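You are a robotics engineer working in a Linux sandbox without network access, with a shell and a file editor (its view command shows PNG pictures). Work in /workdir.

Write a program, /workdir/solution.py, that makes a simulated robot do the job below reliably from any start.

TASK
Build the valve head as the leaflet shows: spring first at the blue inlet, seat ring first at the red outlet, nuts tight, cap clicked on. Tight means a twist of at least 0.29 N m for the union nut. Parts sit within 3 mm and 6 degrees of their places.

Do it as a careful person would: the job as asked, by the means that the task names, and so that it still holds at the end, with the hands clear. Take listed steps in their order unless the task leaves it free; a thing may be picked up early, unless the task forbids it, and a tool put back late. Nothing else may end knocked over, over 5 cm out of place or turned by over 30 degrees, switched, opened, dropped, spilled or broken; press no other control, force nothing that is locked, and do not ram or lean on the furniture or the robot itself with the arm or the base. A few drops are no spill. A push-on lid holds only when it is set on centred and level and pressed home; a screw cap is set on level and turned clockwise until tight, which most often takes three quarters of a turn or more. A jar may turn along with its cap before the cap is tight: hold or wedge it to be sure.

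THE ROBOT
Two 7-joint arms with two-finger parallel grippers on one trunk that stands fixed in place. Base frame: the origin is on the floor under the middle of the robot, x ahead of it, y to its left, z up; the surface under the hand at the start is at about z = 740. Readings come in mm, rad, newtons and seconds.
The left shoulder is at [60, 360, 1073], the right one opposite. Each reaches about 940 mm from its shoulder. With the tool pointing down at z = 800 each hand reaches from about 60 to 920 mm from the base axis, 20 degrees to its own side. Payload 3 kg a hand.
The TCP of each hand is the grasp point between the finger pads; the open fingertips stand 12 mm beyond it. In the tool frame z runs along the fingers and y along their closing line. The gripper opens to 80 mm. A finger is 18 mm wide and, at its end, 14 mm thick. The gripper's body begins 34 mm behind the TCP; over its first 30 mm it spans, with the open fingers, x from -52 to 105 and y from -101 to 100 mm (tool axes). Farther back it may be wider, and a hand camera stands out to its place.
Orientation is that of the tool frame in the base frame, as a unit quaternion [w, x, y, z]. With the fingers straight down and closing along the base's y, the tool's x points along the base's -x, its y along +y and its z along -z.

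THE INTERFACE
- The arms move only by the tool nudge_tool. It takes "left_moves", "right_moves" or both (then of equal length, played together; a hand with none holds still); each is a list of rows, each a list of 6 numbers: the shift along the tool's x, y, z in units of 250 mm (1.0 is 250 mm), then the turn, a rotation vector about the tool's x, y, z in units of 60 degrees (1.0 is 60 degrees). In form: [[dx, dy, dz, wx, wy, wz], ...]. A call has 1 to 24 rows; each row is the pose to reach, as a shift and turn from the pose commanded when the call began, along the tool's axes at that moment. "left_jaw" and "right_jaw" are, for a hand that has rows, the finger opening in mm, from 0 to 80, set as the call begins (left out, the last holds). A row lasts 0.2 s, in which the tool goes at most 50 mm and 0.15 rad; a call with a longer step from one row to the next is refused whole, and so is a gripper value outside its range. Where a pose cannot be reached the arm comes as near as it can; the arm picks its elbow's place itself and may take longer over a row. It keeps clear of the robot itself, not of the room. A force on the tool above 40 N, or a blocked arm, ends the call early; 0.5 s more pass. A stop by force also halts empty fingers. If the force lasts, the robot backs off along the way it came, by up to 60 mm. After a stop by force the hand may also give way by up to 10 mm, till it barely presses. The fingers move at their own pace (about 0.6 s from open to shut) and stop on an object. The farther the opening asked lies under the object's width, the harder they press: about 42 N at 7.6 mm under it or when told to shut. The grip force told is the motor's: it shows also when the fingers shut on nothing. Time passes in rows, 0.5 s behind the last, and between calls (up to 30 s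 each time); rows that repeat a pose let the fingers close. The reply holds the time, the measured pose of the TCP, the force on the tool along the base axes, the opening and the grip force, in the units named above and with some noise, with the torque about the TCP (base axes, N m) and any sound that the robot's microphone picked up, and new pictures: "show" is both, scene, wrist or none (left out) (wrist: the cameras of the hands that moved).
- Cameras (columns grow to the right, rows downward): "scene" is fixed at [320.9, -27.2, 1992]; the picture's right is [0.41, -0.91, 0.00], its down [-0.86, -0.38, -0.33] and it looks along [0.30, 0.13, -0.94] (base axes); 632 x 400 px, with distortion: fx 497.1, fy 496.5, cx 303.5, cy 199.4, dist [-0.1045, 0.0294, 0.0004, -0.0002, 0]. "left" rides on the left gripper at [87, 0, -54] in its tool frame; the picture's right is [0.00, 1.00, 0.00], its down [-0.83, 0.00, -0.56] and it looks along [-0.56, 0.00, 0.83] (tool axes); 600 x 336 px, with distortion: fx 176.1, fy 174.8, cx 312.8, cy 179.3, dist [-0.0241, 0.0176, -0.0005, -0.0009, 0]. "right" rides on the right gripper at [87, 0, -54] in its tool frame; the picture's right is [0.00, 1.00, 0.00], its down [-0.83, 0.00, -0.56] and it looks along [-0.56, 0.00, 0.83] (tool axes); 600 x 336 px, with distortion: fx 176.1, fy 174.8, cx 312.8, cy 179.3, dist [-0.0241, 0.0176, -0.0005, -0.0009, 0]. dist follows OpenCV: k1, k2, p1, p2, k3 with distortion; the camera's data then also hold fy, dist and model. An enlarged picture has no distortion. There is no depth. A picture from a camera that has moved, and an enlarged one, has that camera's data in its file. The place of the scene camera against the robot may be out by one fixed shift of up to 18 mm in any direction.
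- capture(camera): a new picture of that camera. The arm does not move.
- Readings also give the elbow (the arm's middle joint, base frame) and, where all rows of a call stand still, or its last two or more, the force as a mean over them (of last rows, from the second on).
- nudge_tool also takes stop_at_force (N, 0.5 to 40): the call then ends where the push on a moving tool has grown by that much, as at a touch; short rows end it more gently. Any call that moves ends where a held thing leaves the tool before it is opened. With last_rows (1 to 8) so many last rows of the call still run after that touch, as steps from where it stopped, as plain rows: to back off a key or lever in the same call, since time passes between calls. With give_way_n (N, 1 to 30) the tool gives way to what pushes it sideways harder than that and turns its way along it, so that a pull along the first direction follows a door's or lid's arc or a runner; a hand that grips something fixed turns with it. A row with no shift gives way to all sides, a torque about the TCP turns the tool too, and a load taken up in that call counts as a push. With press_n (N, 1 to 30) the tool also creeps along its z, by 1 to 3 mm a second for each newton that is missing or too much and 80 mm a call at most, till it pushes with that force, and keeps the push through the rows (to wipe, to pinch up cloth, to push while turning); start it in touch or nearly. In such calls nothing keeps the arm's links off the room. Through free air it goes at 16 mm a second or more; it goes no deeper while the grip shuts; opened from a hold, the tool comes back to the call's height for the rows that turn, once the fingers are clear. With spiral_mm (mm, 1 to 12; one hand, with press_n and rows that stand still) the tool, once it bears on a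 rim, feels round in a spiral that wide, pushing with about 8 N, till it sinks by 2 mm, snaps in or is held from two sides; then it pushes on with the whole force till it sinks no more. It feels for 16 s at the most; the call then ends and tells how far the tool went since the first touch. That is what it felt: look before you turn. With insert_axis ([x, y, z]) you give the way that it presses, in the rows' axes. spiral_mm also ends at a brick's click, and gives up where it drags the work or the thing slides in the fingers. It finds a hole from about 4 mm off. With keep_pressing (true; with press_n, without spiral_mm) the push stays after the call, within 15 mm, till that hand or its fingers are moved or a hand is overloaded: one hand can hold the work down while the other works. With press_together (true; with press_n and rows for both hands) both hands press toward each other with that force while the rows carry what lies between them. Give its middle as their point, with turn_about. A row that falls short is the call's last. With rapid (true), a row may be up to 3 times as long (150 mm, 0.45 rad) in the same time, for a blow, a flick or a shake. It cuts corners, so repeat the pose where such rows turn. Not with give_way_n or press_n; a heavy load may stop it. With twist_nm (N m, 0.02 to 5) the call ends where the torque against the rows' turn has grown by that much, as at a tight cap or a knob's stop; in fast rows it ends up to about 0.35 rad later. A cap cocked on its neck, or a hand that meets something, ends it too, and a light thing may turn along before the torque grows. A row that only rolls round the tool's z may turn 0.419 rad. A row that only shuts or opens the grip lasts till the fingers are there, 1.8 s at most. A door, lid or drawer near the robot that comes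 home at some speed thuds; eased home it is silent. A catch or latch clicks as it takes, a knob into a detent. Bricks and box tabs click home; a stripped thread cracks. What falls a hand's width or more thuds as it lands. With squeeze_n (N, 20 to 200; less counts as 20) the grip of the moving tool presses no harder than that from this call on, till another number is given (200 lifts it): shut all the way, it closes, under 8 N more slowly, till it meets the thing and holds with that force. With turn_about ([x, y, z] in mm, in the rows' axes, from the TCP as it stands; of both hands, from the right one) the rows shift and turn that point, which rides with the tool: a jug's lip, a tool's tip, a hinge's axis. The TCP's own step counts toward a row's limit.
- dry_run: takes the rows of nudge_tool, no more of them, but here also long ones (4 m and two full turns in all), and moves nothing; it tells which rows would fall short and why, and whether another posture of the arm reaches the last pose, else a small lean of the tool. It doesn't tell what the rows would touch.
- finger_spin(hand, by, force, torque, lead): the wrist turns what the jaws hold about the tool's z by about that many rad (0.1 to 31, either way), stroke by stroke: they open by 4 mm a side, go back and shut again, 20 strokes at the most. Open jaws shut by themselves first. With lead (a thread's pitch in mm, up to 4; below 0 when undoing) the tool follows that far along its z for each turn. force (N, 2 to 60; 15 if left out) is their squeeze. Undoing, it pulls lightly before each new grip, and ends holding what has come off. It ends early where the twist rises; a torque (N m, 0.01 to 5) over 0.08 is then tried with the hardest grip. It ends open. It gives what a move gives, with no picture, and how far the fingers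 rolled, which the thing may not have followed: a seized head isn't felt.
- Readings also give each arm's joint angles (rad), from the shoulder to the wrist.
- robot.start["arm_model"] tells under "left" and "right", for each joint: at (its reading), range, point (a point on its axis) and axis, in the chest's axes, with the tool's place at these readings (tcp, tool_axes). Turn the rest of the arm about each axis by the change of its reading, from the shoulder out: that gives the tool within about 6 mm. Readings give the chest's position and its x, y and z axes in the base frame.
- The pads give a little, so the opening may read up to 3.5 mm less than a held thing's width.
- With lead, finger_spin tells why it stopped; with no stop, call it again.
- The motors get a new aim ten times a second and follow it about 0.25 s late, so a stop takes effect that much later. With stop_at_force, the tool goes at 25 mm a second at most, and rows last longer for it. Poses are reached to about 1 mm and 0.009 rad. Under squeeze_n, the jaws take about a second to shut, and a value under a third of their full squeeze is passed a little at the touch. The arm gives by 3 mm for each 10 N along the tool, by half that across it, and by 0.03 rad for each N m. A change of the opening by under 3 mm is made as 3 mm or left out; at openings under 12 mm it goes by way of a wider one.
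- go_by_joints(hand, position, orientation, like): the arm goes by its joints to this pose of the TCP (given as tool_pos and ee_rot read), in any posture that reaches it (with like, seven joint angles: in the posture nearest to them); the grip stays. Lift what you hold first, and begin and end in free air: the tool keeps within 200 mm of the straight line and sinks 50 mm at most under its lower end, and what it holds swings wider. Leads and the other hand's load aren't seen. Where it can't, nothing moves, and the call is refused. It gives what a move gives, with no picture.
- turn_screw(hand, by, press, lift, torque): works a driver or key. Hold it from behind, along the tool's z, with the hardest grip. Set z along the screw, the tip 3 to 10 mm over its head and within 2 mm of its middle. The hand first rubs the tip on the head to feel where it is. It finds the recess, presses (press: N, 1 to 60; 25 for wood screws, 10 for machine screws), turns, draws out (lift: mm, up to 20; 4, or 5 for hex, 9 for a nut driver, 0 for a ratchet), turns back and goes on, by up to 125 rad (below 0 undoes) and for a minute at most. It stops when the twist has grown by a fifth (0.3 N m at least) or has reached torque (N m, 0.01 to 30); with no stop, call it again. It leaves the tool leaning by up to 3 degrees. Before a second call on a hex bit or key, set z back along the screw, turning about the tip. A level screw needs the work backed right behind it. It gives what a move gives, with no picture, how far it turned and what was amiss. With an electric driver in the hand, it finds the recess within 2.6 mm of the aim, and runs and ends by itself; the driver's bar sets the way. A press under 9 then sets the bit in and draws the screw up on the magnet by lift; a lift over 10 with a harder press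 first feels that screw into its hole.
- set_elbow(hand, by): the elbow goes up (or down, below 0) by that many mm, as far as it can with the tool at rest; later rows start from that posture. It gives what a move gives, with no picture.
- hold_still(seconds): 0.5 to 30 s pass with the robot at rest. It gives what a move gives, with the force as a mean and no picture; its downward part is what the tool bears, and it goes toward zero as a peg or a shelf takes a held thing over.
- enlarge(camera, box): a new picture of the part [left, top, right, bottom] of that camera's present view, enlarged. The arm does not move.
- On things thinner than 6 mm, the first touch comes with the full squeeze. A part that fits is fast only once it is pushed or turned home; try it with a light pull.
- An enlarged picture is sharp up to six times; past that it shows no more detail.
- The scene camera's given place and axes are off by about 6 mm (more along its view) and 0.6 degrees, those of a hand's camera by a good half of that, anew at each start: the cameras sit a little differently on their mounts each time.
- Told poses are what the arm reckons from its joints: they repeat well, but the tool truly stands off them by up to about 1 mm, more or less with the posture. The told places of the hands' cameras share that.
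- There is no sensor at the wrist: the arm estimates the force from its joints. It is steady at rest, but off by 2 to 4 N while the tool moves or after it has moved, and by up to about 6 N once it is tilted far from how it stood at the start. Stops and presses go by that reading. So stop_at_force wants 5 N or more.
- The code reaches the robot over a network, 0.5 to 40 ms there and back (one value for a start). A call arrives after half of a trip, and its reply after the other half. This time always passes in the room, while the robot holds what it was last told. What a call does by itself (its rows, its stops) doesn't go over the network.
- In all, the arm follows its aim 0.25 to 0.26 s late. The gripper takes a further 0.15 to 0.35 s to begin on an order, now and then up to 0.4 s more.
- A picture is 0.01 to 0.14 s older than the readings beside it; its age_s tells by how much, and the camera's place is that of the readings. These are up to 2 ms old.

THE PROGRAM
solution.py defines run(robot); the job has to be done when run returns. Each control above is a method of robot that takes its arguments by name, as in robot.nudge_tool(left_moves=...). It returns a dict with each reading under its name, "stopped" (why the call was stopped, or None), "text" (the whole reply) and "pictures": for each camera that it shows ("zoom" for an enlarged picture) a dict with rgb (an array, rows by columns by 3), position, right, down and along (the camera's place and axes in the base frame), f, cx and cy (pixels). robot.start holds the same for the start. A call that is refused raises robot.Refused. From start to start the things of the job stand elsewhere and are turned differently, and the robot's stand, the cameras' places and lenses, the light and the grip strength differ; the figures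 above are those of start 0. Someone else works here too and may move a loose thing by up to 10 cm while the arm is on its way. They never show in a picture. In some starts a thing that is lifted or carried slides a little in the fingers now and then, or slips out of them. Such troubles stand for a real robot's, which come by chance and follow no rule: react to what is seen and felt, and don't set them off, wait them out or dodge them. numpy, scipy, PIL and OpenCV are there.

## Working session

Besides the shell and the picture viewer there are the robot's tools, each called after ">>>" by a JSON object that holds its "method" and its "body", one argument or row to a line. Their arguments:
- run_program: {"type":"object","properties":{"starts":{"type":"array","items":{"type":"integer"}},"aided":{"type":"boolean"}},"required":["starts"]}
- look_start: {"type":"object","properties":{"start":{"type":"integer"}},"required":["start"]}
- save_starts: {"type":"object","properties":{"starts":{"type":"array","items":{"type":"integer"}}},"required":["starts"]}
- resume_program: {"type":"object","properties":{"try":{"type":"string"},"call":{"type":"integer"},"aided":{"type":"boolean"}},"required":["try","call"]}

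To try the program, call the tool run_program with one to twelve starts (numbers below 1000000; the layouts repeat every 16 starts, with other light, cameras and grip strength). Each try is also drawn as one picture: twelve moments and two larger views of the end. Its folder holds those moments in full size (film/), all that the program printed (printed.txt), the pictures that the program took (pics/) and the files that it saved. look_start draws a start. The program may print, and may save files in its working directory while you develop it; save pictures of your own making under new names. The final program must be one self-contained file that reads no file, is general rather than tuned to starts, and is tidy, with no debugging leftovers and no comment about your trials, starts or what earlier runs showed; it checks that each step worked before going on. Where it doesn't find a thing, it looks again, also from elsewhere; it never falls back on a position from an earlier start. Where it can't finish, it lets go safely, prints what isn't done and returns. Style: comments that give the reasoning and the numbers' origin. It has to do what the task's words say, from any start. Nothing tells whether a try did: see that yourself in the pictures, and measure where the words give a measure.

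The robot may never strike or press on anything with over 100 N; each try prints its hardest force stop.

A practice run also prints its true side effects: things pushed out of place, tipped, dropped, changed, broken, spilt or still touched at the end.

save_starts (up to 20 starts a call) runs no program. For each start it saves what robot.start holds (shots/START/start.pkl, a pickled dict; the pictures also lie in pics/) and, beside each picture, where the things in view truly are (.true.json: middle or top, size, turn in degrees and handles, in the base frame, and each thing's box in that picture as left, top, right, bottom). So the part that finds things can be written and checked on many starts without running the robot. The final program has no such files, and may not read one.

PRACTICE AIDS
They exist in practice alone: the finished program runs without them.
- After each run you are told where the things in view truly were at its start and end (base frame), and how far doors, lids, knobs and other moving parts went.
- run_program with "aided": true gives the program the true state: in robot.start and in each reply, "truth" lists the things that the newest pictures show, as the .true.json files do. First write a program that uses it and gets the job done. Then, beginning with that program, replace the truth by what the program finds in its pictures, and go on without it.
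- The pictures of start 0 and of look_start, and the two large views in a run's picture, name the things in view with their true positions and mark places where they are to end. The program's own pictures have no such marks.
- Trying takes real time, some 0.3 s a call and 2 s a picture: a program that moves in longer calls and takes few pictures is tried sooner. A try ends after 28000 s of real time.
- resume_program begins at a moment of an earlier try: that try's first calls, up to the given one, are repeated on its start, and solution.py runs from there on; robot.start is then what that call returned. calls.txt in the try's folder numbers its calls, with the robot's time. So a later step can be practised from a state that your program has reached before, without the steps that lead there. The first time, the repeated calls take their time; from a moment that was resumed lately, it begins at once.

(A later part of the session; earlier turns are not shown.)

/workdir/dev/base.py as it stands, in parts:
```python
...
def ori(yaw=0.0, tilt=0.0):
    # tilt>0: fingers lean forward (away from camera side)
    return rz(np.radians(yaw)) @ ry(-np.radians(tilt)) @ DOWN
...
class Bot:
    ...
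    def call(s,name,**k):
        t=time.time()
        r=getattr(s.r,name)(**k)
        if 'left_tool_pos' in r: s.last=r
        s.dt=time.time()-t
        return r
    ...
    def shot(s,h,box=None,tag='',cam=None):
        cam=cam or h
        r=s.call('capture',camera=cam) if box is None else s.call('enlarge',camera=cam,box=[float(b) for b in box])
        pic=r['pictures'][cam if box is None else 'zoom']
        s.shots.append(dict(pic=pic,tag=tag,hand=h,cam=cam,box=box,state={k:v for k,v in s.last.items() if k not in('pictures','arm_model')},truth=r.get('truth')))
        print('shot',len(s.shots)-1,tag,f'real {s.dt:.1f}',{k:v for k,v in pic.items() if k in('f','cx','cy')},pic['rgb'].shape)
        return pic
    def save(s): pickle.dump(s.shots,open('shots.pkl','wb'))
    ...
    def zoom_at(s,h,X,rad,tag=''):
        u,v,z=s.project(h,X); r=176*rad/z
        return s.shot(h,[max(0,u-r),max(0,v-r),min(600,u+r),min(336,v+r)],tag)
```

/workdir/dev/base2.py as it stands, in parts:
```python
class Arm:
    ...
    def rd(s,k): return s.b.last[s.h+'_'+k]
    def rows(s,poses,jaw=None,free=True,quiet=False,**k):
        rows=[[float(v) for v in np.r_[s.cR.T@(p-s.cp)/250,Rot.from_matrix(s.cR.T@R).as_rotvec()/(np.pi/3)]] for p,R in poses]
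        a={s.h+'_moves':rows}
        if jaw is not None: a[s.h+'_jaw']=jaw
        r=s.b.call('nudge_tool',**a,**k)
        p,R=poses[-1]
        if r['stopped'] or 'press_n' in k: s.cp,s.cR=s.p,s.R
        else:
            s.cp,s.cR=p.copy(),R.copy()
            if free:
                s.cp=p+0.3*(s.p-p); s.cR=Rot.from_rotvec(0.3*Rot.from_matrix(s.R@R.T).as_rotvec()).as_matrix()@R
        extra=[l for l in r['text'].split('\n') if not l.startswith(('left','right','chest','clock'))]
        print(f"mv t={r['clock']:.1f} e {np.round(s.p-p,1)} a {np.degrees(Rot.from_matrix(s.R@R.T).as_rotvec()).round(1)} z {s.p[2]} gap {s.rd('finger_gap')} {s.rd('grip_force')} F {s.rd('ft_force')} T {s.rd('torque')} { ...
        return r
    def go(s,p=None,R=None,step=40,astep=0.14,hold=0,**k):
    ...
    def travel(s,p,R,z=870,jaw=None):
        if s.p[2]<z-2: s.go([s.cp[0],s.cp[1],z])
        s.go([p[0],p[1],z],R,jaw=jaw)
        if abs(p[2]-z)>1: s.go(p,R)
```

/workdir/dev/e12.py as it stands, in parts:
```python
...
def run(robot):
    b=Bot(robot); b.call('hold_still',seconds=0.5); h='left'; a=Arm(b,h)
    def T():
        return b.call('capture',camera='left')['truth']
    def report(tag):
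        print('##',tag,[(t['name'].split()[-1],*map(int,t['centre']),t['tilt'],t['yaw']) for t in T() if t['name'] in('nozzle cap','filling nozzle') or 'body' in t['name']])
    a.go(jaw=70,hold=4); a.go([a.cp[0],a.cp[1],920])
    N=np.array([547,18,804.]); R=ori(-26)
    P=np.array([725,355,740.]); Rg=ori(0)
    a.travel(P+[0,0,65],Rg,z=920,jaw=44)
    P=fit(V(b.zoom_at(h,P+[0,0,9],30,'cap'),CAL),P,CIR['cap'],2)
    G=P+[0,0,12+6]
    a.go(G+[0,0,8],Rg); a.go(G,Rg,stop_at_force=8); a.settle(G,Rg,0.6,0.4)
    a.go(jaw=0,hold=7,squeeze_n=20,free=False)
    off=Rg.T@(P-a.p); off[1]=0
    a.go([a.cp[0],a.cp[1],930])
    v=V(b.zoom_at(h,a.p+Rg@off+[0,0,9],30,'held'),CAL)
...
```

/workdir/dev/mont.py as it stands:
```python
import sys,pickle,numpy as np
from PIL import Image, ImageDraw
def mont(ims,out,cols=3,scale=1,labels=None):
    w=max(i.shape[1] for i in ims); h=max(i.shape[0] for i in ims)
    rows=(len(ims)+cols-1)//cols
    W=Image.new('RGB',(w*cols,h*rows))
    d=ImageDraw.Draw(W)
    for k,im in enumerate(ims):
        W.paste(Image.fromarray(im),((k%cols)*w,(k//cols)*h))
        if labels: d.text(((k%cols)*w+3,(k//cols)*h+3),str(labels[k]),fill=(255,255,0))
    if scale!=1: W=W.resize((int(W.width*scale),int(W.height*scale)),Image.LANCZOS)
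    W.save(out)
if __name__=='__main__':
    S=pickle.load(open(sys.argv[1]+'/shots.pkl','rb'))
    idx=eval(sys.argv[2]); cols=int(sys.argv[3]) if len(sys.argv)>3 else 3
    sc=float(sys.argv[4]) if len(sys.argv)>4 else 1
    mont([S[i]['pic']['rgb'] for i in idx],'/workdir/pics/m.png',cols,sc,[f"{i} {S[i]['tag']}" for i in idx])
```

View /workdir/pics/m.png

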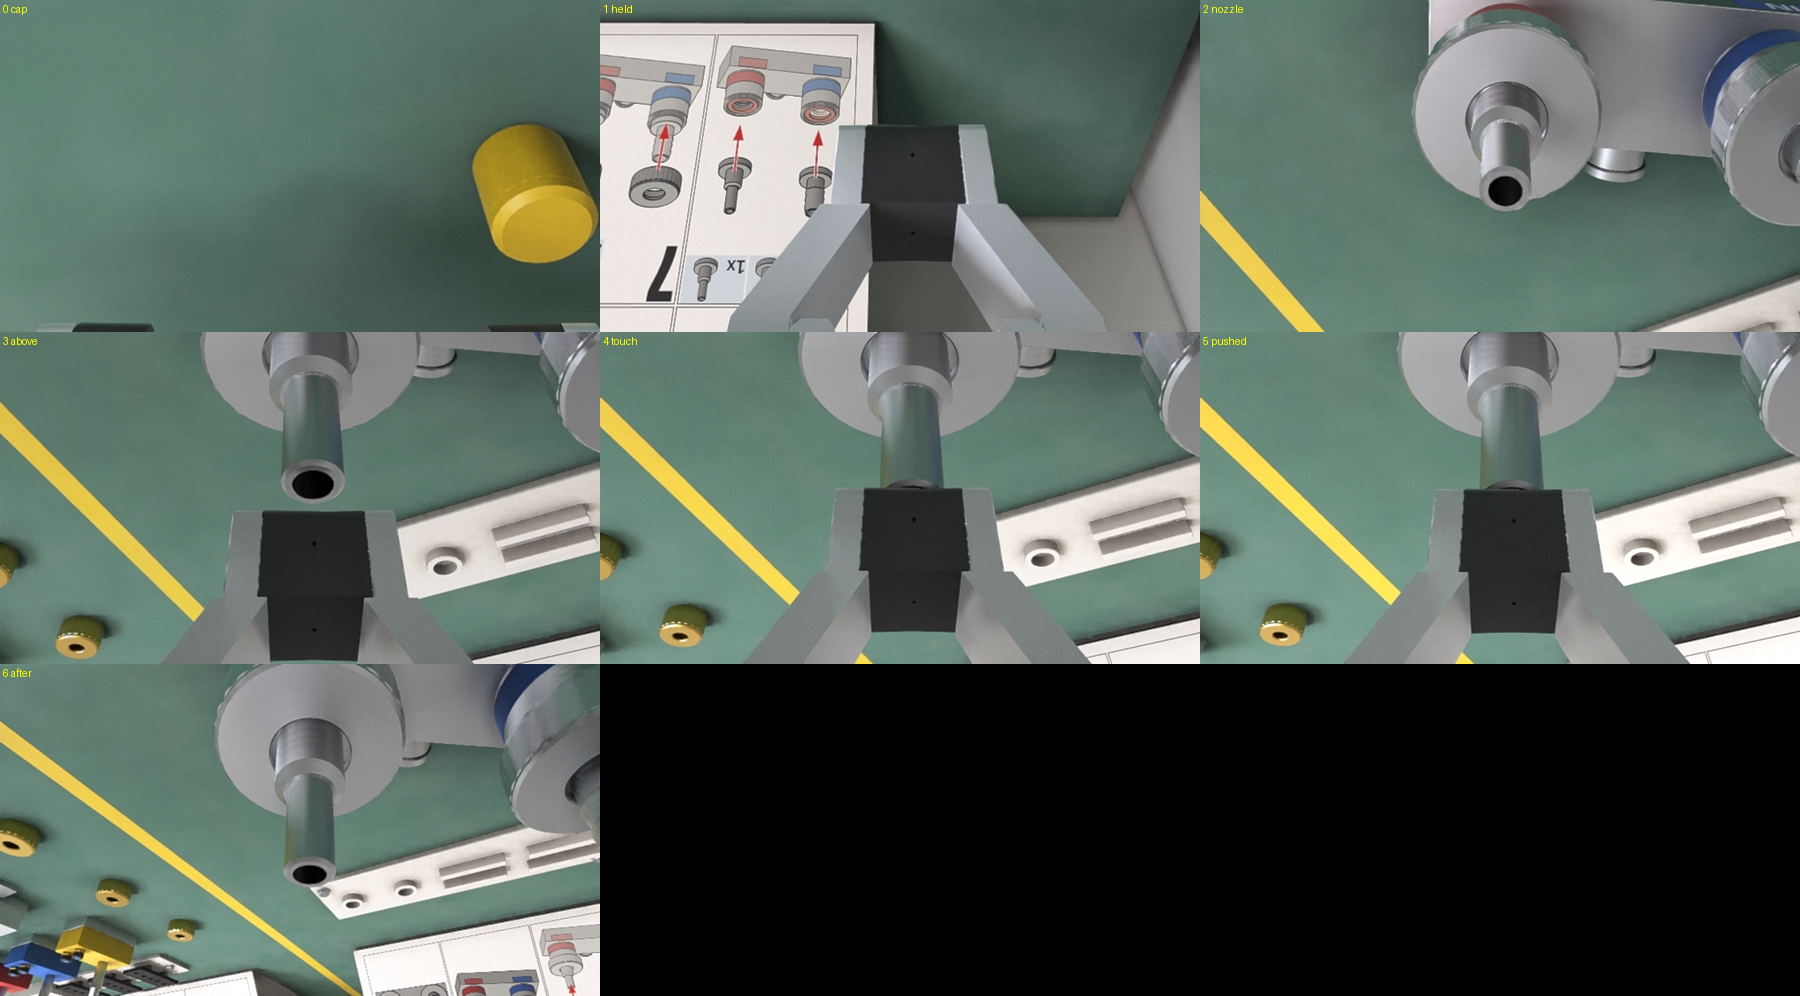

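```bash
cd /workdir; head -5 runs/015_start2/printed.txt | cut -c1-400; sed -i 's/P=np.array(\[725,355,740.\])/P=np.array([740,437,740.])/; s/    a.go(jaw=70,hold=4); a.go(\[a.cp\[0\],a.cp\[1\],920\])/    a.go([a.cp[0],a.cp[1],930])/' dev/e12.py; sed -i "s/if not l.startswith(('left','right','chest','clock'))\]/if not l.startswith(('left','right','chest','clock','stops so far'))]/" dev/base2.py; cat dev/base.py dev/base2.py dev/vis0.py dev/e12.py > solution.py; tail -1 runs/015_start2/calls.txt
```

```text
mv t=773.8 e [-0.2  0.6 -0.3] a [0.2 0.2 0. ] z 823.7 gap 70.4 0.1 F [0.1, 1.0, 0.8] T [0.12, -0.01, -0.05] ['stops so far: 1, the hardest at 40 N', 'stopped in row 1 (left hand): the force on the tool passed its limit at 40 N (the readings are from after the stop); the commanded pose is now the measured one']
mv t=775.7 e [-0.1  0.9 -1.5] a [-0.  -0.1 -0.1] z 918.5 gap 61.4 0.0 F [0.5, 0.5, -0.3] T [0.13, 0.1, -0.09] ['stops so far: 1, the hardest at 40 N']
mv t=778.2 e [-0.2  0.3 -1.1] a [-0.2 -0.   0.1] z 918.9 gap 44.5 0.0 F [0.4, -1.1, 0.4] T [0.2, 0.0, 0.0] ['stops so far: 1, the hardest at 40 N']
mv t=779.5 e [-0.1  0.3 -1.3] a [ 0.  -0.1  0.1] z 803.7 gap 44.5 0.1 F [0.4, 1.5, -0.3] T [0.05, 0.01, 0.07] ['stops so far: 1, the hardest at 40 N']
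shot 0 cap real 0.3 {'f': 759.7, 'cx': 301.4, 'cy': 105.0} (332, 600, 3)
690 813.8 s enlarge
```

>>> {"method": "resume_program", "body": {
  "try": "runs/015_start2",
  "call": 690,
  "aided": true
}}

```text
start 2: the program ran to its end; ended at 852 s after 50 calls; force stops 1, the hardest at 40 N; side effects: none; picture: runs/016_start2/film.png
truly, at the start (base frame, mm): valve head body middle [574.0, 56.0, 773.0], turned -116.0 degrees; valve spring middle [434.0, 72.0, 750.0], turned 17.0 degrees; valve ball middle [601.0, 333.0, 751.0], turned 6.0 degrees; seat ring middle [611.0, 210.0, 746.0], turned -80.0 degrees; red gasket middle [735.0, 116.0, 756.0], turned -76.0 degrees; seat ring middle [670.0, 285.0, 746.0], turned -76.0 degrees; valve ball middle [766.0, 287.0, 751.0], turned -7.0 degrees; valve spring middle [508.0, 204.0, 750.0], turned -90.0 degrees; red gasket middle [736.0, 23.0, 756.0], turned -98.0 degrees; barbed hose tail middle [707.0, 208.0, 762.0], turned -104.0 degrees; filling nozzle middle [803.0, 399.0, 767.0], turned -13.0 degrees; union nut middle [450.0, 289.0, 749.0], turned 91.0 degrees; union nut middle [548.0, 428.0, 749.0], turned -156.0 degrees; nozzle cap middle [725.0, 355.0, 750.0], turned -86.0 degrees; coil nut middle [567.0, -207.0, 746.0], turned -90.0 degrees; coil nut middle [642.0, -207.0, 746.0], turned -90.0 degrees
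truly, at the end (base frame, mm): valve head body middle [577.0, 53.0, 773.0], turned -121.0 degrees; barbed hose tail middle [596.0, 96.0, 827.0], turned -136.0 degrees; filling nozzle middle [547.0, 18.0, 831.0], turned -52.0 degrees; union nut middle [595.0, 96.0, 807.0], turned 44.0 degrees; union nut middle [547.0, 18.0, 807.0], turned 148.0 degrees; nozzle cap middle [547.0, 18.0, 854.0], turned -95.0 degrees; coil nut middle [567.0, -207.0, 746.0], turned -90.0 degrees; coil nut middle [642.0, -207.0, 746.0], turned -90.0 degrees; coil nut middle [717.0, -207.0, 746.0], turned -90.0 degrees; yellow valve middle [692.0, -287.0, 773.0], turned -90.0 degrees; valve head leaflet middle [938.0, 130.0, 873.0], turned -90.0 degrees; blue valve middle [692.0, -367.0, 773.0], turned -90.0 degrees; black gasket middle [782.0, -312.0, 756.0], turned -90.0 degrees; black gasket middle [782.0, -372.0, 756.0], turned -90.0 degrees; black gasket middle [782.0, -432.0, 756.0], turned -90.0 degrees
'body', 577, 53, 773, 0, -121.0), ('nozzle', 547, 18, 831, 0, -52.0), ('cap', 547, 17, 864, 1, -95.0)]
mv t=840.0 e [-0.3  0.7  0.3] a [0. 0. 0.] z 870.8 gap 18.2 17.6 F [-0.4, -0.7, -0.3] T [0.25, -0.01, 0.05] []
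## push [('body', 577, 53, 773, 0, -121.0), ('nozzle', 547, 18, 831, 0, -52.0), ('cap', 547, 17, 863, 1, -95.0)]
mv t=841.1 e [-0.3  0.4  0.1] a [0. 0. 0.] z 869.6 gap 18.2 18.6 F [-0.9, -1.0, -0.2] T [0.29, -0.05, 0.09] []
## push [('body', 577, 53, 773, 0, -121.0), ('nozzle', 547, 18, 831, 0, -52.0), ('cap', 547, 17, 862, 1, -95.0)]
mv t=842.2 e [-0.4  0.5  0. ] a [0. 0. 0.] z 868.5 gap 18.2 18.5 F [-0.7, -1.0, 0.0] T [0.28, -0.04, 0.1] []
## push [('body', 577, 53, 773, 0, -121.0), ('nozzle', 547, 18, 831, 0, -52.0), ('cap', 547, 17, 861, 1, -95.0)]
mv t=843.3 e [-0.6  0.7  0.1] a [0. 0. 0.] z 867.6 gap 18.2 18.4 F [-0.9, -0.9, 0.2] T [0.2, -0.08, 0.14] []
## push [('body', 577, 53, 773, 0, -121.0), ('nozzle', 547, 18, 831, 0, -52.0), ('cap', 547, 17, 860, 1, -95.0)]
mv t=844.4 e [-0.5  0.7  0. ] a [0. 0. 0.] z 866.5 gap 18.2 18.3 F [-1.1, -0.9, 0.1] T [0.23, -0.11, 0.17] []
## push [('body', 577, 53, 773, 0, -121.0), ('nozzle', 547, 18, 831, 0, -52.0), ('cap', 547, 17, 859, 1, -95.0)]
mv t=845.5 e [-0.4  0.6  0.2] a [0. 0. 0.] z 865.7 gap 18.2 18.2 F [-0.8, -0.7, 0.3] T [0.23, -0.07, 0.14] []
## push [('body', 577, 53, 773, 0, -121.0), ('nozzle', 547, 18, 831, 0, -52.0), ('cap', 547, 17, 858, 1, -95.0)]
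mv t=846.7 e [-0.8  0.6 -0.3] a [0. 0. 0.] z 864.2 gap 18.2 18.1 F [-0.7, -0.6, 0.7] T [0.26, -0.05, 0.17] []
## push [('body', 577, 53, 773, 0, -121.0), ('nozzle', 547, 18, 831, 0, -52.0), ('cap', 547, 17, 857, 1, -95.0)]
shot 5 pushed real 0.4 {'f': 556.4, 'cx': 298.3, 'cy': -33.7} (332, 600, 3)
mv t=847.8 e [-0.6  0.6  0.1] a [ 0.  -0.   0.1] z 876.6 gap 18.2 18.3 F [-1.0, -0.4, -0.1] T [0.22, -0.11, -0.11] []
## pull [('body', 577, 53, 773, 0, -121.0), ('nozzle', 547, 18, 831, 0, -52.0), ('cap', 547, 17, 869, 1, -95.0)]
mv t=849.7 e [-0.6  0.5  0.1] a [0. 0. 0.] z 876.6 gap 40.3 0.1 F [-1.0, -0.3, -0.1] T [0.22, -0.09, -0.12] []
mv t=850.8 e [-0.3  1.4  0.4] a [-0.1  0.   0.1] z 930.4 gap 40.3 0.0 F [-0.5, -0.6, -2.0] T [0.24, -0.27, -0.02] []
## end [('body', 577, 53, 773, 0, -121.0), ('nozzle', 547, 18, 831, 0, -52.0), ('cap', 547, 18, 854, 0, -95.0)]
mv t=852.1 e [-0.5  0.5  0.4] a [-0.3 -0.1  0. ] z 894.4 gap 40.3 0.1 F [-2.6, -0.4, 1.0] T [0.24, -0.1, 0.02] []
shot 6 after real 0.4 {'f': 379.9, 'cx': 316.7, 'cy': 237.1} (332, 600, 3)
```

```bash
cd /workdir; cut -c1-200 runs/016_start2/printed.txt | sed -e "s/('body'[^)]*), ('nozzle'[^)]*),//" | tail -38 | head -26; python dev/mont.py runs/016_start2 "[1,3,4,5,6]" 3 0.8
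```

```text
mv t=830.8 e [-0.7 -0.3  0.4] a [-0.1 -0.2 -0.2] z 880.0 gap 18.2 18.3 F [-0.1, -0.3, 0.3] T [0.17, -0.02, 0.13] []
mv t=831.5 e [-0.6  0.  -0.1] a [-0.  -0.1 -0.2] z 879.5 gap 18.2 18.3 F [0.0, 0.3, -0.3] T [0.09, -0.02, 0.14] []
mv t=832.2 e [-0.5 -0.1  0. ] a [0.1 0.1 0.1] z 879.6 gap 18.2 18.2 F [0.2, -0.1, -0.7] T [0.17, 0.02, 0.1] []
mv t=832.9 e [-0.5  0.   0.1] a [0.1 0.1 0.2] z 879.7 gap 18.2 18.5 F [-0.1, -0.2, -0.8] T [0.16, 0.01, 0.08] []
mv t=833.6 e [ 0.3 -0.2 -0.1] a [0.1 0.1 0.1] z 879.5 gap 18.2 18.8 F [0.0, -0.3, -0.9] T [0.15, 0.05, 0.08] []
shot 3 above real 0.5 {'f': 600.2, 'cx': 299.7, 'cy': 3.0} (332, 600, 3)
mv t=835.5 e [ 0.  -0.5 23.9] a [0.1 0.1 0.1] z 874.5 gap 18.2 18.6 F [-0.3, -0.8, -0.4] T [0.29, 0.05, 0.04] ["stopped in row 6 (left hand): the force on the tool changed by as much as was asked; the
cap bottom 856.9010287738945
## touch [ ('cap', 548, 17, 867, 1, -95.0)]
shot 4 touch real 0.4 {'f': 600.8, 'cx': 297.6, 'cy': 2.2} (332, 600, 3)
mv t=836.6 e [0.  0.1 0.8] a [0. 0. 0.] z 874.3 gap 18.2 18.2 F [-0.7, -0.2, 1.8] T [0.27, 0.05, 0.05] []
## push [ ('cap', 547, 17, 866, 1, -95.0)]
mv t=837.7 e [-0.2  0.5  0.3] a [0. 0. 0.] z 872.8 gap 18.2 18.3 F [-0.1, -0.5, -0.5] T [0.24, 0.03, 0.05] []
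## push [ ('cap', 547, 17, 865, 1, -95.0)]
mv t=838.8 e [-0.3  0.6  0.3] a [0. 0. 0.] z 871.8 gap 18.2 18.8 F [-0.1, -0.5, -0.5] T [0.24, 0.0, 0.03] []
## push [ ('cap', 547, 17, 864, 1, -95.0)]
mv t=840.0 e [-0.3  0.7  0.3] a [0. 0. 0.] z 870.8 gap 18.2 17.6 F [-0.4, -0.7, -0.3] T [0.25, -0.01, 0.05] []
## push [ ('cap', 547, 17, 863, 1, -95.0)]
mv t=841.1 e [-0.3  0.4  0.1] a [0. 0. 0.] z 869.6 gap 18.2 18.6 F [-0.9, -1.0, -0.2] T [0.29, -0.05, 0.09] []
## push [ ('cap', 547, 17, 862, 1, -95.0)]
mv t=842.2 e [-0.4  0.5  0. ] a [0. 0. 0.] z 868.5 gap 18.2 18.5 F [-0.7, -1.0, 0.0] T [0.28, -0.04, 0.1] []
## push [ ('cap', 547, 17, 861, 1, -95.0)]
mv t=843.3 e [-0.6  0.7  0.1] a [0. 0. 0.] z 867.6 gap 18.2 18.4 F [-0.9, -0.9, 0.2] T [0.2, -0.08, 0.14] []
## push [ ('cap', 547, 17, 860, 1, -95.0)]
mv t=844.4 e [-0.5  0.7  0. ] a [0. 0. 0.] z 866.5 gap 18.2 18.3 F [-1.1, -0.9, 0.1] T [0.23, -0.11, 0.17] []
## push [ ('cap', 547, 17, 859, 1, -95.0)]
```

View /workdir/pics/m.png

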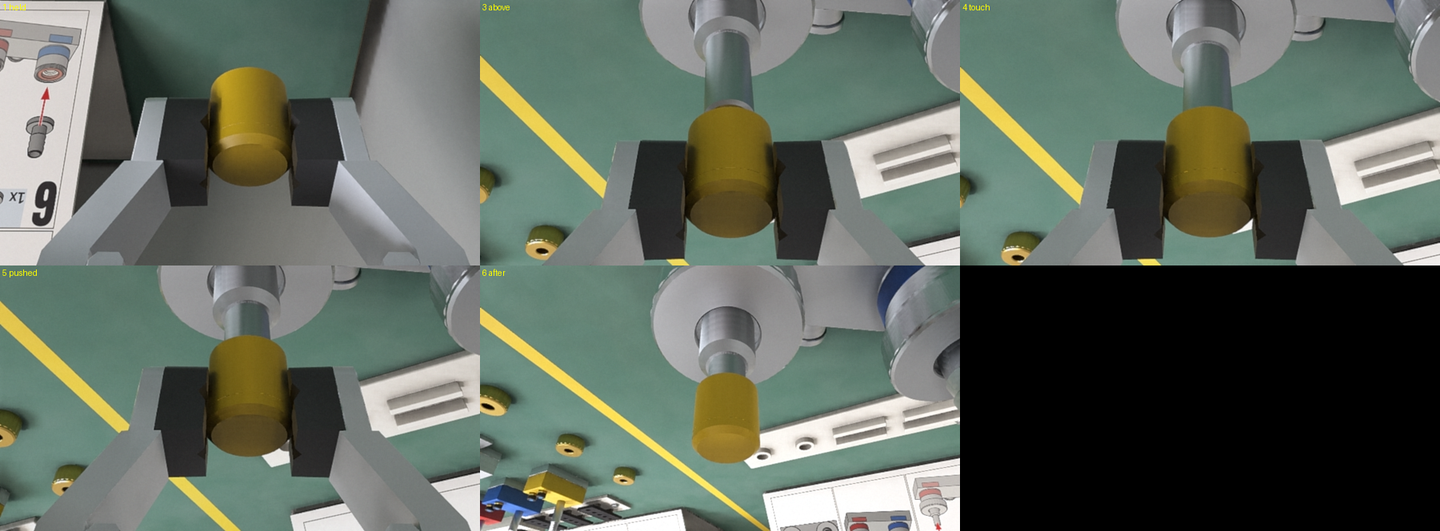

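```bash
cd /workdir; cat > dev/e13.py <<'EOF'
def run(robot):
    b=Bot(robot); b.call('hold_still',seconds=0.5); h='left'; a=Arm(b,h)
    def T():
        return b.call('capture',camera='left')['truth']
    def report(tag):
        print('##',tag,[(t['name'].split()[-1],*map(int,t['centre']),t['tilt'],t['yaw']) for t in T() if t['name'] in('nozzle cap',)])
    N=np.array([547,17.3,864+12.]); R=ori(-26)
    a.travel(N+[0,0,10],R,z=910,jaw=0)
    a.go(N+[0,0,-10],R,step=1.5,stop_at_force=5,free=False); report('touch')
    for k in range(12):
        r=a.go(a.cp+[0,0,-1.3],hold=2,free=False)
        if a.rd('ft_force')[2]>26: break
    print([k for k in r if not k.startswith(('left','right'))])
    a.go([a.cp[0],a.cp[1],890]); report('end')
    a.go(jaw=34,hold=3); a.go([N[0],N[1],858],R); a.go(jaw=0,hold=6,squeeze_n=20,free=False)
    for k in range(3):
        a.go(a.cp+[0,0,1],hold=2,free=False)
    report('pull'); a.go(jaw=34,hold=3); a.go([a.cp[0],a.cp[1],900]); report('end')
EOF
cat dev/base.py dev/base2.py dev/vis0.py dev/e13.py > solution.py; tail -1 runs/016_start2/calls.txt
```

```text
740 852.1 s enlarge
```

>>> {"method": "resume_program", "body": {
  "try": "runs/016_start2",
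  "call": 740,
  "aided": true
}}

```text
start 2: the program ran to its end; ended at 884 s after 29 calls; force stops 0; side effects: none; picture: runs/017_start2/film.png
truly, at the start (base frame, mm): valve head body middle [574.0, 56.0, 773.0], turned -116.0 degrees; valve spring middle [434.0, 72.0, 750.0], turned 17.0 degrees; valve ball middle [601.0, 333.0, 751.0], turned 6.0 degrees; seat ring middle [611.0, 210.0, 746.0], turned -80.0 degrees; red gasket middle [735.0, 116.0, 756.0], turned -76.0 degrees; seat ring middle [670.0, 285.0, 746.0], turned -76.0 degrees; valve ball middle [766.0, 287.0, 751.0], turned -7.0 degrees; valve spring middle [508.0, 204.0, 750.0], turned -90.0 degrees; red gasket middle [736.0, 23.0, 756.0], turned -98.0 degrees; barbed hose tail middle [707.0, 208.0, 762.0], turned -104.0 degrees; filling nozzle middle [803.0, 399.0, 767.0], turned -13.0 degrees; union nut middle [450.0, 289.0, 749.0], turned 91.0 degrees; union nut middle [548.0, 428.0, 749.0], turned -156.0 degrees; nozzle cap middle [725.0, 355.0, 750.0], turned -86.0 degrees; coil nut middle [567.0, -207.0, 746.0], turned -90.0 degrees; coil nut middle [642.0, -207.0, 746.0], turned -90.0 degrees
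truly, at the end (base frame, mm): valve head body middle [577.0, 53.0, 773.0], turned -121.0 degrees; barbed hose tail middle [596.0, 96.0, 827.0], turned -136.0 degrees; filling nozzle middle [547.0, 18.0, 831.0], turned -52.0 degrees; union nut middle [595.0, 96.0, 807.0], turned 44.0 degrees; union nut middle [547.0, 17.0, 807.0], turned 148.0 degrees; nozzle cap middle [547.0, 18.0, 853.0], turned -95.0 degrees; coil nut middle [567.0, -207.0, 746.0], turned -90.0 degrees; coil nut middle [642.0, -207.0, 746.0], turned -90.0 degrees; coil nut middle [717.0, -207.0, 746.0], turned -90.0 degrees; yellow valve middle [692.0, -287.0, 773.0], turned -90.0 degrees; blue valve middle [692.0, -367.0, 773.0], turned -90.0 degrees; valve head leaflet middle [938.0, 130.0, 873.0], turned -90.0 degrees; black gasket middle [782.0, -312.0, 756.0], turned -90.0 degrees; black gasket middle [782.0, -372.0, 756.0], turned -90.0 degrees; black gasket middle [782.0, -432.0, 756.0], turned -90.0 degrees
8, 854, 0, -95.0)]
mv t=859.7 e [0.1 0.  1.2] a [-0.  -0.1 -0. ] z 875.6 gap 0.0 16.4 F [0.5, -0.3, 2.4] T [0.29, 0.09, 0.08] []
mv t=860.9 e [0.4 0.1 2.4] a [-0.1 -0.1 -0. ] z 875.5 gap 0.0 16.7 F [-1.2, -0.6, 6.1] T [0.27, 0.14, 0.08] []
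mv t=862.0 e [0.4 0.  3.6] a [-0.  -0.1 -0. ] z 875.4 gap 0.0 16.1 F [-1.6, 1.2, 8.7] T [0.3, 0.15, 0.08] []
mv t=863.1 e [ 0.  -0.1  3.9] a [0. 0. 0.] z 874.4 gap 0.0 16.8 F [-3.0, 2.0, 9.4] T [0.32, 0.15, 0.07] ['heard: snap']
mv t=864.2 e [ 0.  -0.1  5.2] a [-0.  -0.1 -0. ] z 874.4 gap 0.0 16.5 F [-2.7, 2.4, 11.3] T [0.3, 0.17, 0.07] []
mv t=865.3 e [ 0.  -0.1  6.5] a [-0.  -0.1 -0. ] z 874.4 gap 0.0 16.6 F [-4.2, 3.4, 15.4] T [0.32, 0.18, 0.07] []
mv t=866.4 e [ 0.  -0.2  7.8] a [-0.  -0.1 -0. ] z 874.4 gap 0.0 16.7 F [-4.8, 3.7, 17.5] T [0.35, 0.2, 0.06] []
mv t=867.5 e [ 0.1 -0.2  9.1] a [-0.  -0.1 -0. ] z 874.4 gap 0.0 16.1 F [-5.5, 4.2, 19.6] T [0.36, 0.21, 0.06] []
mv t=868.6 e [ 0.1 -0.2 10.4] a [-0.  -0.1 -0. ] z 874.4 gap 0.0 16.6 F [-6.2, 4.7, 21.7] T [0.38, 0.24, 0.08] []
mv t=869.8 e [ 0.2 -0.2 11.6] a [-0.2 -0.2 -0. ] z 874.3 gap 0.0 16.0 F [-8.0, 4.0, 25.7] T [0.38, 0.27, 0.09] []
mv t=870.9 e [ 0.2 -0.3 12.9] a [-0.1 -0.2 -0. ] z 874.3 gap 0.0 16.6 F [-8.3, 6.4, 28.1] T [0.39, 0.27, 0.08] []
['stopped', 'text', 'clock', 'chest position', 'chest axes', 'stops so far', 'truth', 'pictures']
mv t=871.7 e [ 0.5  0.7 -1. ] a [0. 0. 0.] z 889.0 gap 0.0 16.1 F [0.4, 0.4, -0.7] T [0.16, -0.02, -0.11] []
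## end [('cap', 547, 18, 853, 0, -95.0)]
mv t=873.9 e [ 0.5  0.4 -0.7] a [-0.6  0.1 -0. ] z 889.0 gap 33.9 0.0 F [0.4, 0.7, -0.8] T [0.14, 0.08, -0.12] []
mv t=874.6 e [-0.3 -0.3  0.7] a [-0.4 -0.   0.3] z 858.7 gap 33.9 0.1 F [-0.2, 1.2, 0.1] T [-0.11, 0.03, -0.01] []
mv t=877.3 e [-0.   0.3  0.3] a [0.  0.1 0.2] z 858.5 gap 18.2 18.4 F [-0.2, 0.7, 0.0] T [-0.16, 0.05, -0.03] []
mv t=878.4 e [-0.   0.3 -0.7] a [0.  0.1 0.2] z 858.5 gap 18.2 17.9 F [0.1, 0.6, -2.7] T [-0.15, 0.04, -0.02] []
mv t=879.5 e [-0.   0.3 -1.7] a [0.  0.1 0.2] z 858.5 gap 18.2 18.0 F [0.2, 0.4, -5.7] T [-0.15, 0.04, -0.02] []
mv t=880.6 e [-0.   0.3 -2.7] a [0.  0.1 0.2] z 858.5 gap 18.2 17.9 F [0.3, 0.4, -9.0] T [-0.17, 0.05, -0.01] []
## pull [('cap', 547, 18, 853, 0, -95.0)]
mv t=883.2 e [-0.   0.3 -2.7] a [0.  0.1 0.2] z 858.5 gap 34.2 0.0 F [-0.3, 1.0, 0.0] T [-0.12, 0.07, -0.05] []
mv t=883.9 e [0.2 0.6 0.5] a [-0.1  0.1  0.2] z 900.5 gap 34.2 0.1 F [0.5, 0.5, -1.1] T [0.24, -0.02, 0.12] []
## end [('cap', 547, 18, 853, 0, -95.0)]
```

```bash
cd /workdir; cut -c1-200 runs/017_start2/printed.txt | head -14
```

```text
mv t=853.8 e [ 0.2 -0.5 -0.4] a [0. 0. 0.] z 909.6 gap 40.3 0.0 F [-2.2, 0.7, -0.4] T [0.08, -0.27, -0.06] []
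mv t=855.1 e [-0.2 -0.4  0.3] a [ 0.2  0.1 -0.3] z 910.3 gap 25.3 0.0 F [0.9, 0.2, -1.4] T [0.06, -0.03, 0.05] []
mv t=856.0 e [ 0.6 -0.3  0.1] a [ 0.2 -0.2 -0.2] z 886.1 gap 4.8 0.0 F [0.7, 1.2, 0.0] T [0.08, 0.04, 0.03] []
mv t=858.6 e [ 0.1 -0.9  9.7] a [ 0.2 -0.1 -0.2] z 875.7 gap 0.0 16.5 F [0.4, -0.3, 0.4] T [0.27, 0.09, 0.09] ["stopped in row 11 (left hand): the force on the tool changed by as much as was asked; th
## touch [('cap', 547, 18, 854, 0, -95.0)]
mv t=859.7 e [0.1 0.  1.2] a [-0.  -0.1 -0. ] z 875.6 gap 0.0 16.4 F [0.5, -0.3, 2.4] T [0.29, 0.09, 0.08] []
mv t=860.9 e [0.4 0.1 2.4] a [-0.1 -0.1 -0. ] z 875.5 gap 0.0 16.7 F [-1.2, -0.6, 6.1] T [0.27, 0.14, 0.08] []
mv t=862.0 e [0.4 0.  3.6] a [-0.  -0.1 -0. ] z 875.4 gap 0.0 16.1 F [-1.6, 1.2, 8.7] T [0.3, 0.15, 0.08] []
mv t=863.1 e [ 0.  -0.1  3.9] a [0. 0. 0.] z 874.4 gap 0.0 16.8 F [-3.0, 2.0, 9.4] T [0.32, 0.15, 0.07] ['heard: snap']
mv t=864.2 e [ 0.  -0.1  5.2] a [-0.  -0.1 -0. ] z 874.4 gap 0.0 16.5 F [-2.7, 2.4, 11.3] T [0.3, 0.17, 0.07] []
mv t=865.3 e [ 0.  -0.1  6.5] a [-0.  -0.1 -0. ] z 874.4 gap 0.0 16.6 F [-4.2, 3.4, 15.4] T [0.32, 0.18, 0.07] []
mv t=866.4 e [ 0.  -0.2  7.8] a [-0.  -0.1 -0. ] z 874.4 gap 0.0 16.7 F [-4.8, 3.7, 17.5] T [0.35, 0.2, 0.06] []
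mv t=867.5 e [ 0.1 -0.2  9.1] a [-0.  -0.1 -0. ] z 874.4 gap 0.0 16.1 F [-5.5, 4.2, 19.6] T [0.36, 0.21, 0.06] []
mv t=868.6 e [ 0.1 -0.2 10.4] a [-0.  -0.1 -0. ] z 874.4 gap 0.0 16.6 F [-6.2, 4.7, 21.7] T [0.38, 0.24, 0.08] []
```

```bash
cd /workdir; cat > dev/e14.py <<'EOF'
import builtins
def run(robot):
    global print
    real=builtins.print; print=lambda *a,**k:None
    b=Bot(robot); h='left'; a=Arm(b,h)
    r=Arm(b,'right'); r.go([400,-450,1080],ori(0))
    things={}
    def note():
        for t in b.shots[-1]['truth']:
            things[(t['name'],*t['centre'][:2])]=t
    for i,x in enumerate((430,570,700)):
        for y in (360,160,-30)[::(-1)**i]:
            a.go([x,y,1020],ori(0))
            b.shot(h,[160,35,460,201],'survey'); note()
            if np.linalg.norm(a.p-[x,y,1020])>3: real('short',x,y,a.p)
    S=np.array([60,360.])
    def pose(P,hz,dyaw=0,tilt=0):
        d=P[:2]-S; az=np.degrees(np.arctan2(d[1],d[0])); D=np.linalg.norm(d)
        back=max(0,D-770); yaw=dyaw
        p=np.r_[P[:2]-back*d/D,P[2]+hz]
        if back>0 : yaw=az+dyaw
        p[1]=min(p[1],420); p[0]=min(p[0],800)
        return p,ori(yaw,tilt)
    T=list(things.values())
    body=[t for t in T if 'body' in t['name']][0]
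    u=np.array([np.cos(np.radians(body['yaw'])),np.sin(np.radians(body['yaw'])),0])
    for t in T:
        n=t['name']
        if not any(k in n for k in('valve spring','valve ball','seat ring','red gasket','hose tail','filling','union nut','nozzle cap')): continue
        P=np.array(t['centre'],float)
        p,R=pose(P,110); a.go([a.cp[0],a.cp[1],max(a.cp[2],880)]); a.go([p[0],p[1],880],R)
        b.zoom_at(h,P,45,n)
        if 'gasket' in n:
            p,R=pose(P,110,50); a.go([p[0],p[1],880],R); b.zoom_at(h,P,40,n)
    C=np.array(body['centre'],float); C[2]=806
    a.go([C[0],C[1],930],ori(0)); b.zoom_at(h,C,70,'body')
    b.save(); pickle.dump(T,open('things.pkl','wb')); real('elbow',a.rd('elbow'))
EOF
cat dev/base.py dev/base2.py dev/e14.py > solution.py
```

```text
(no output)
```

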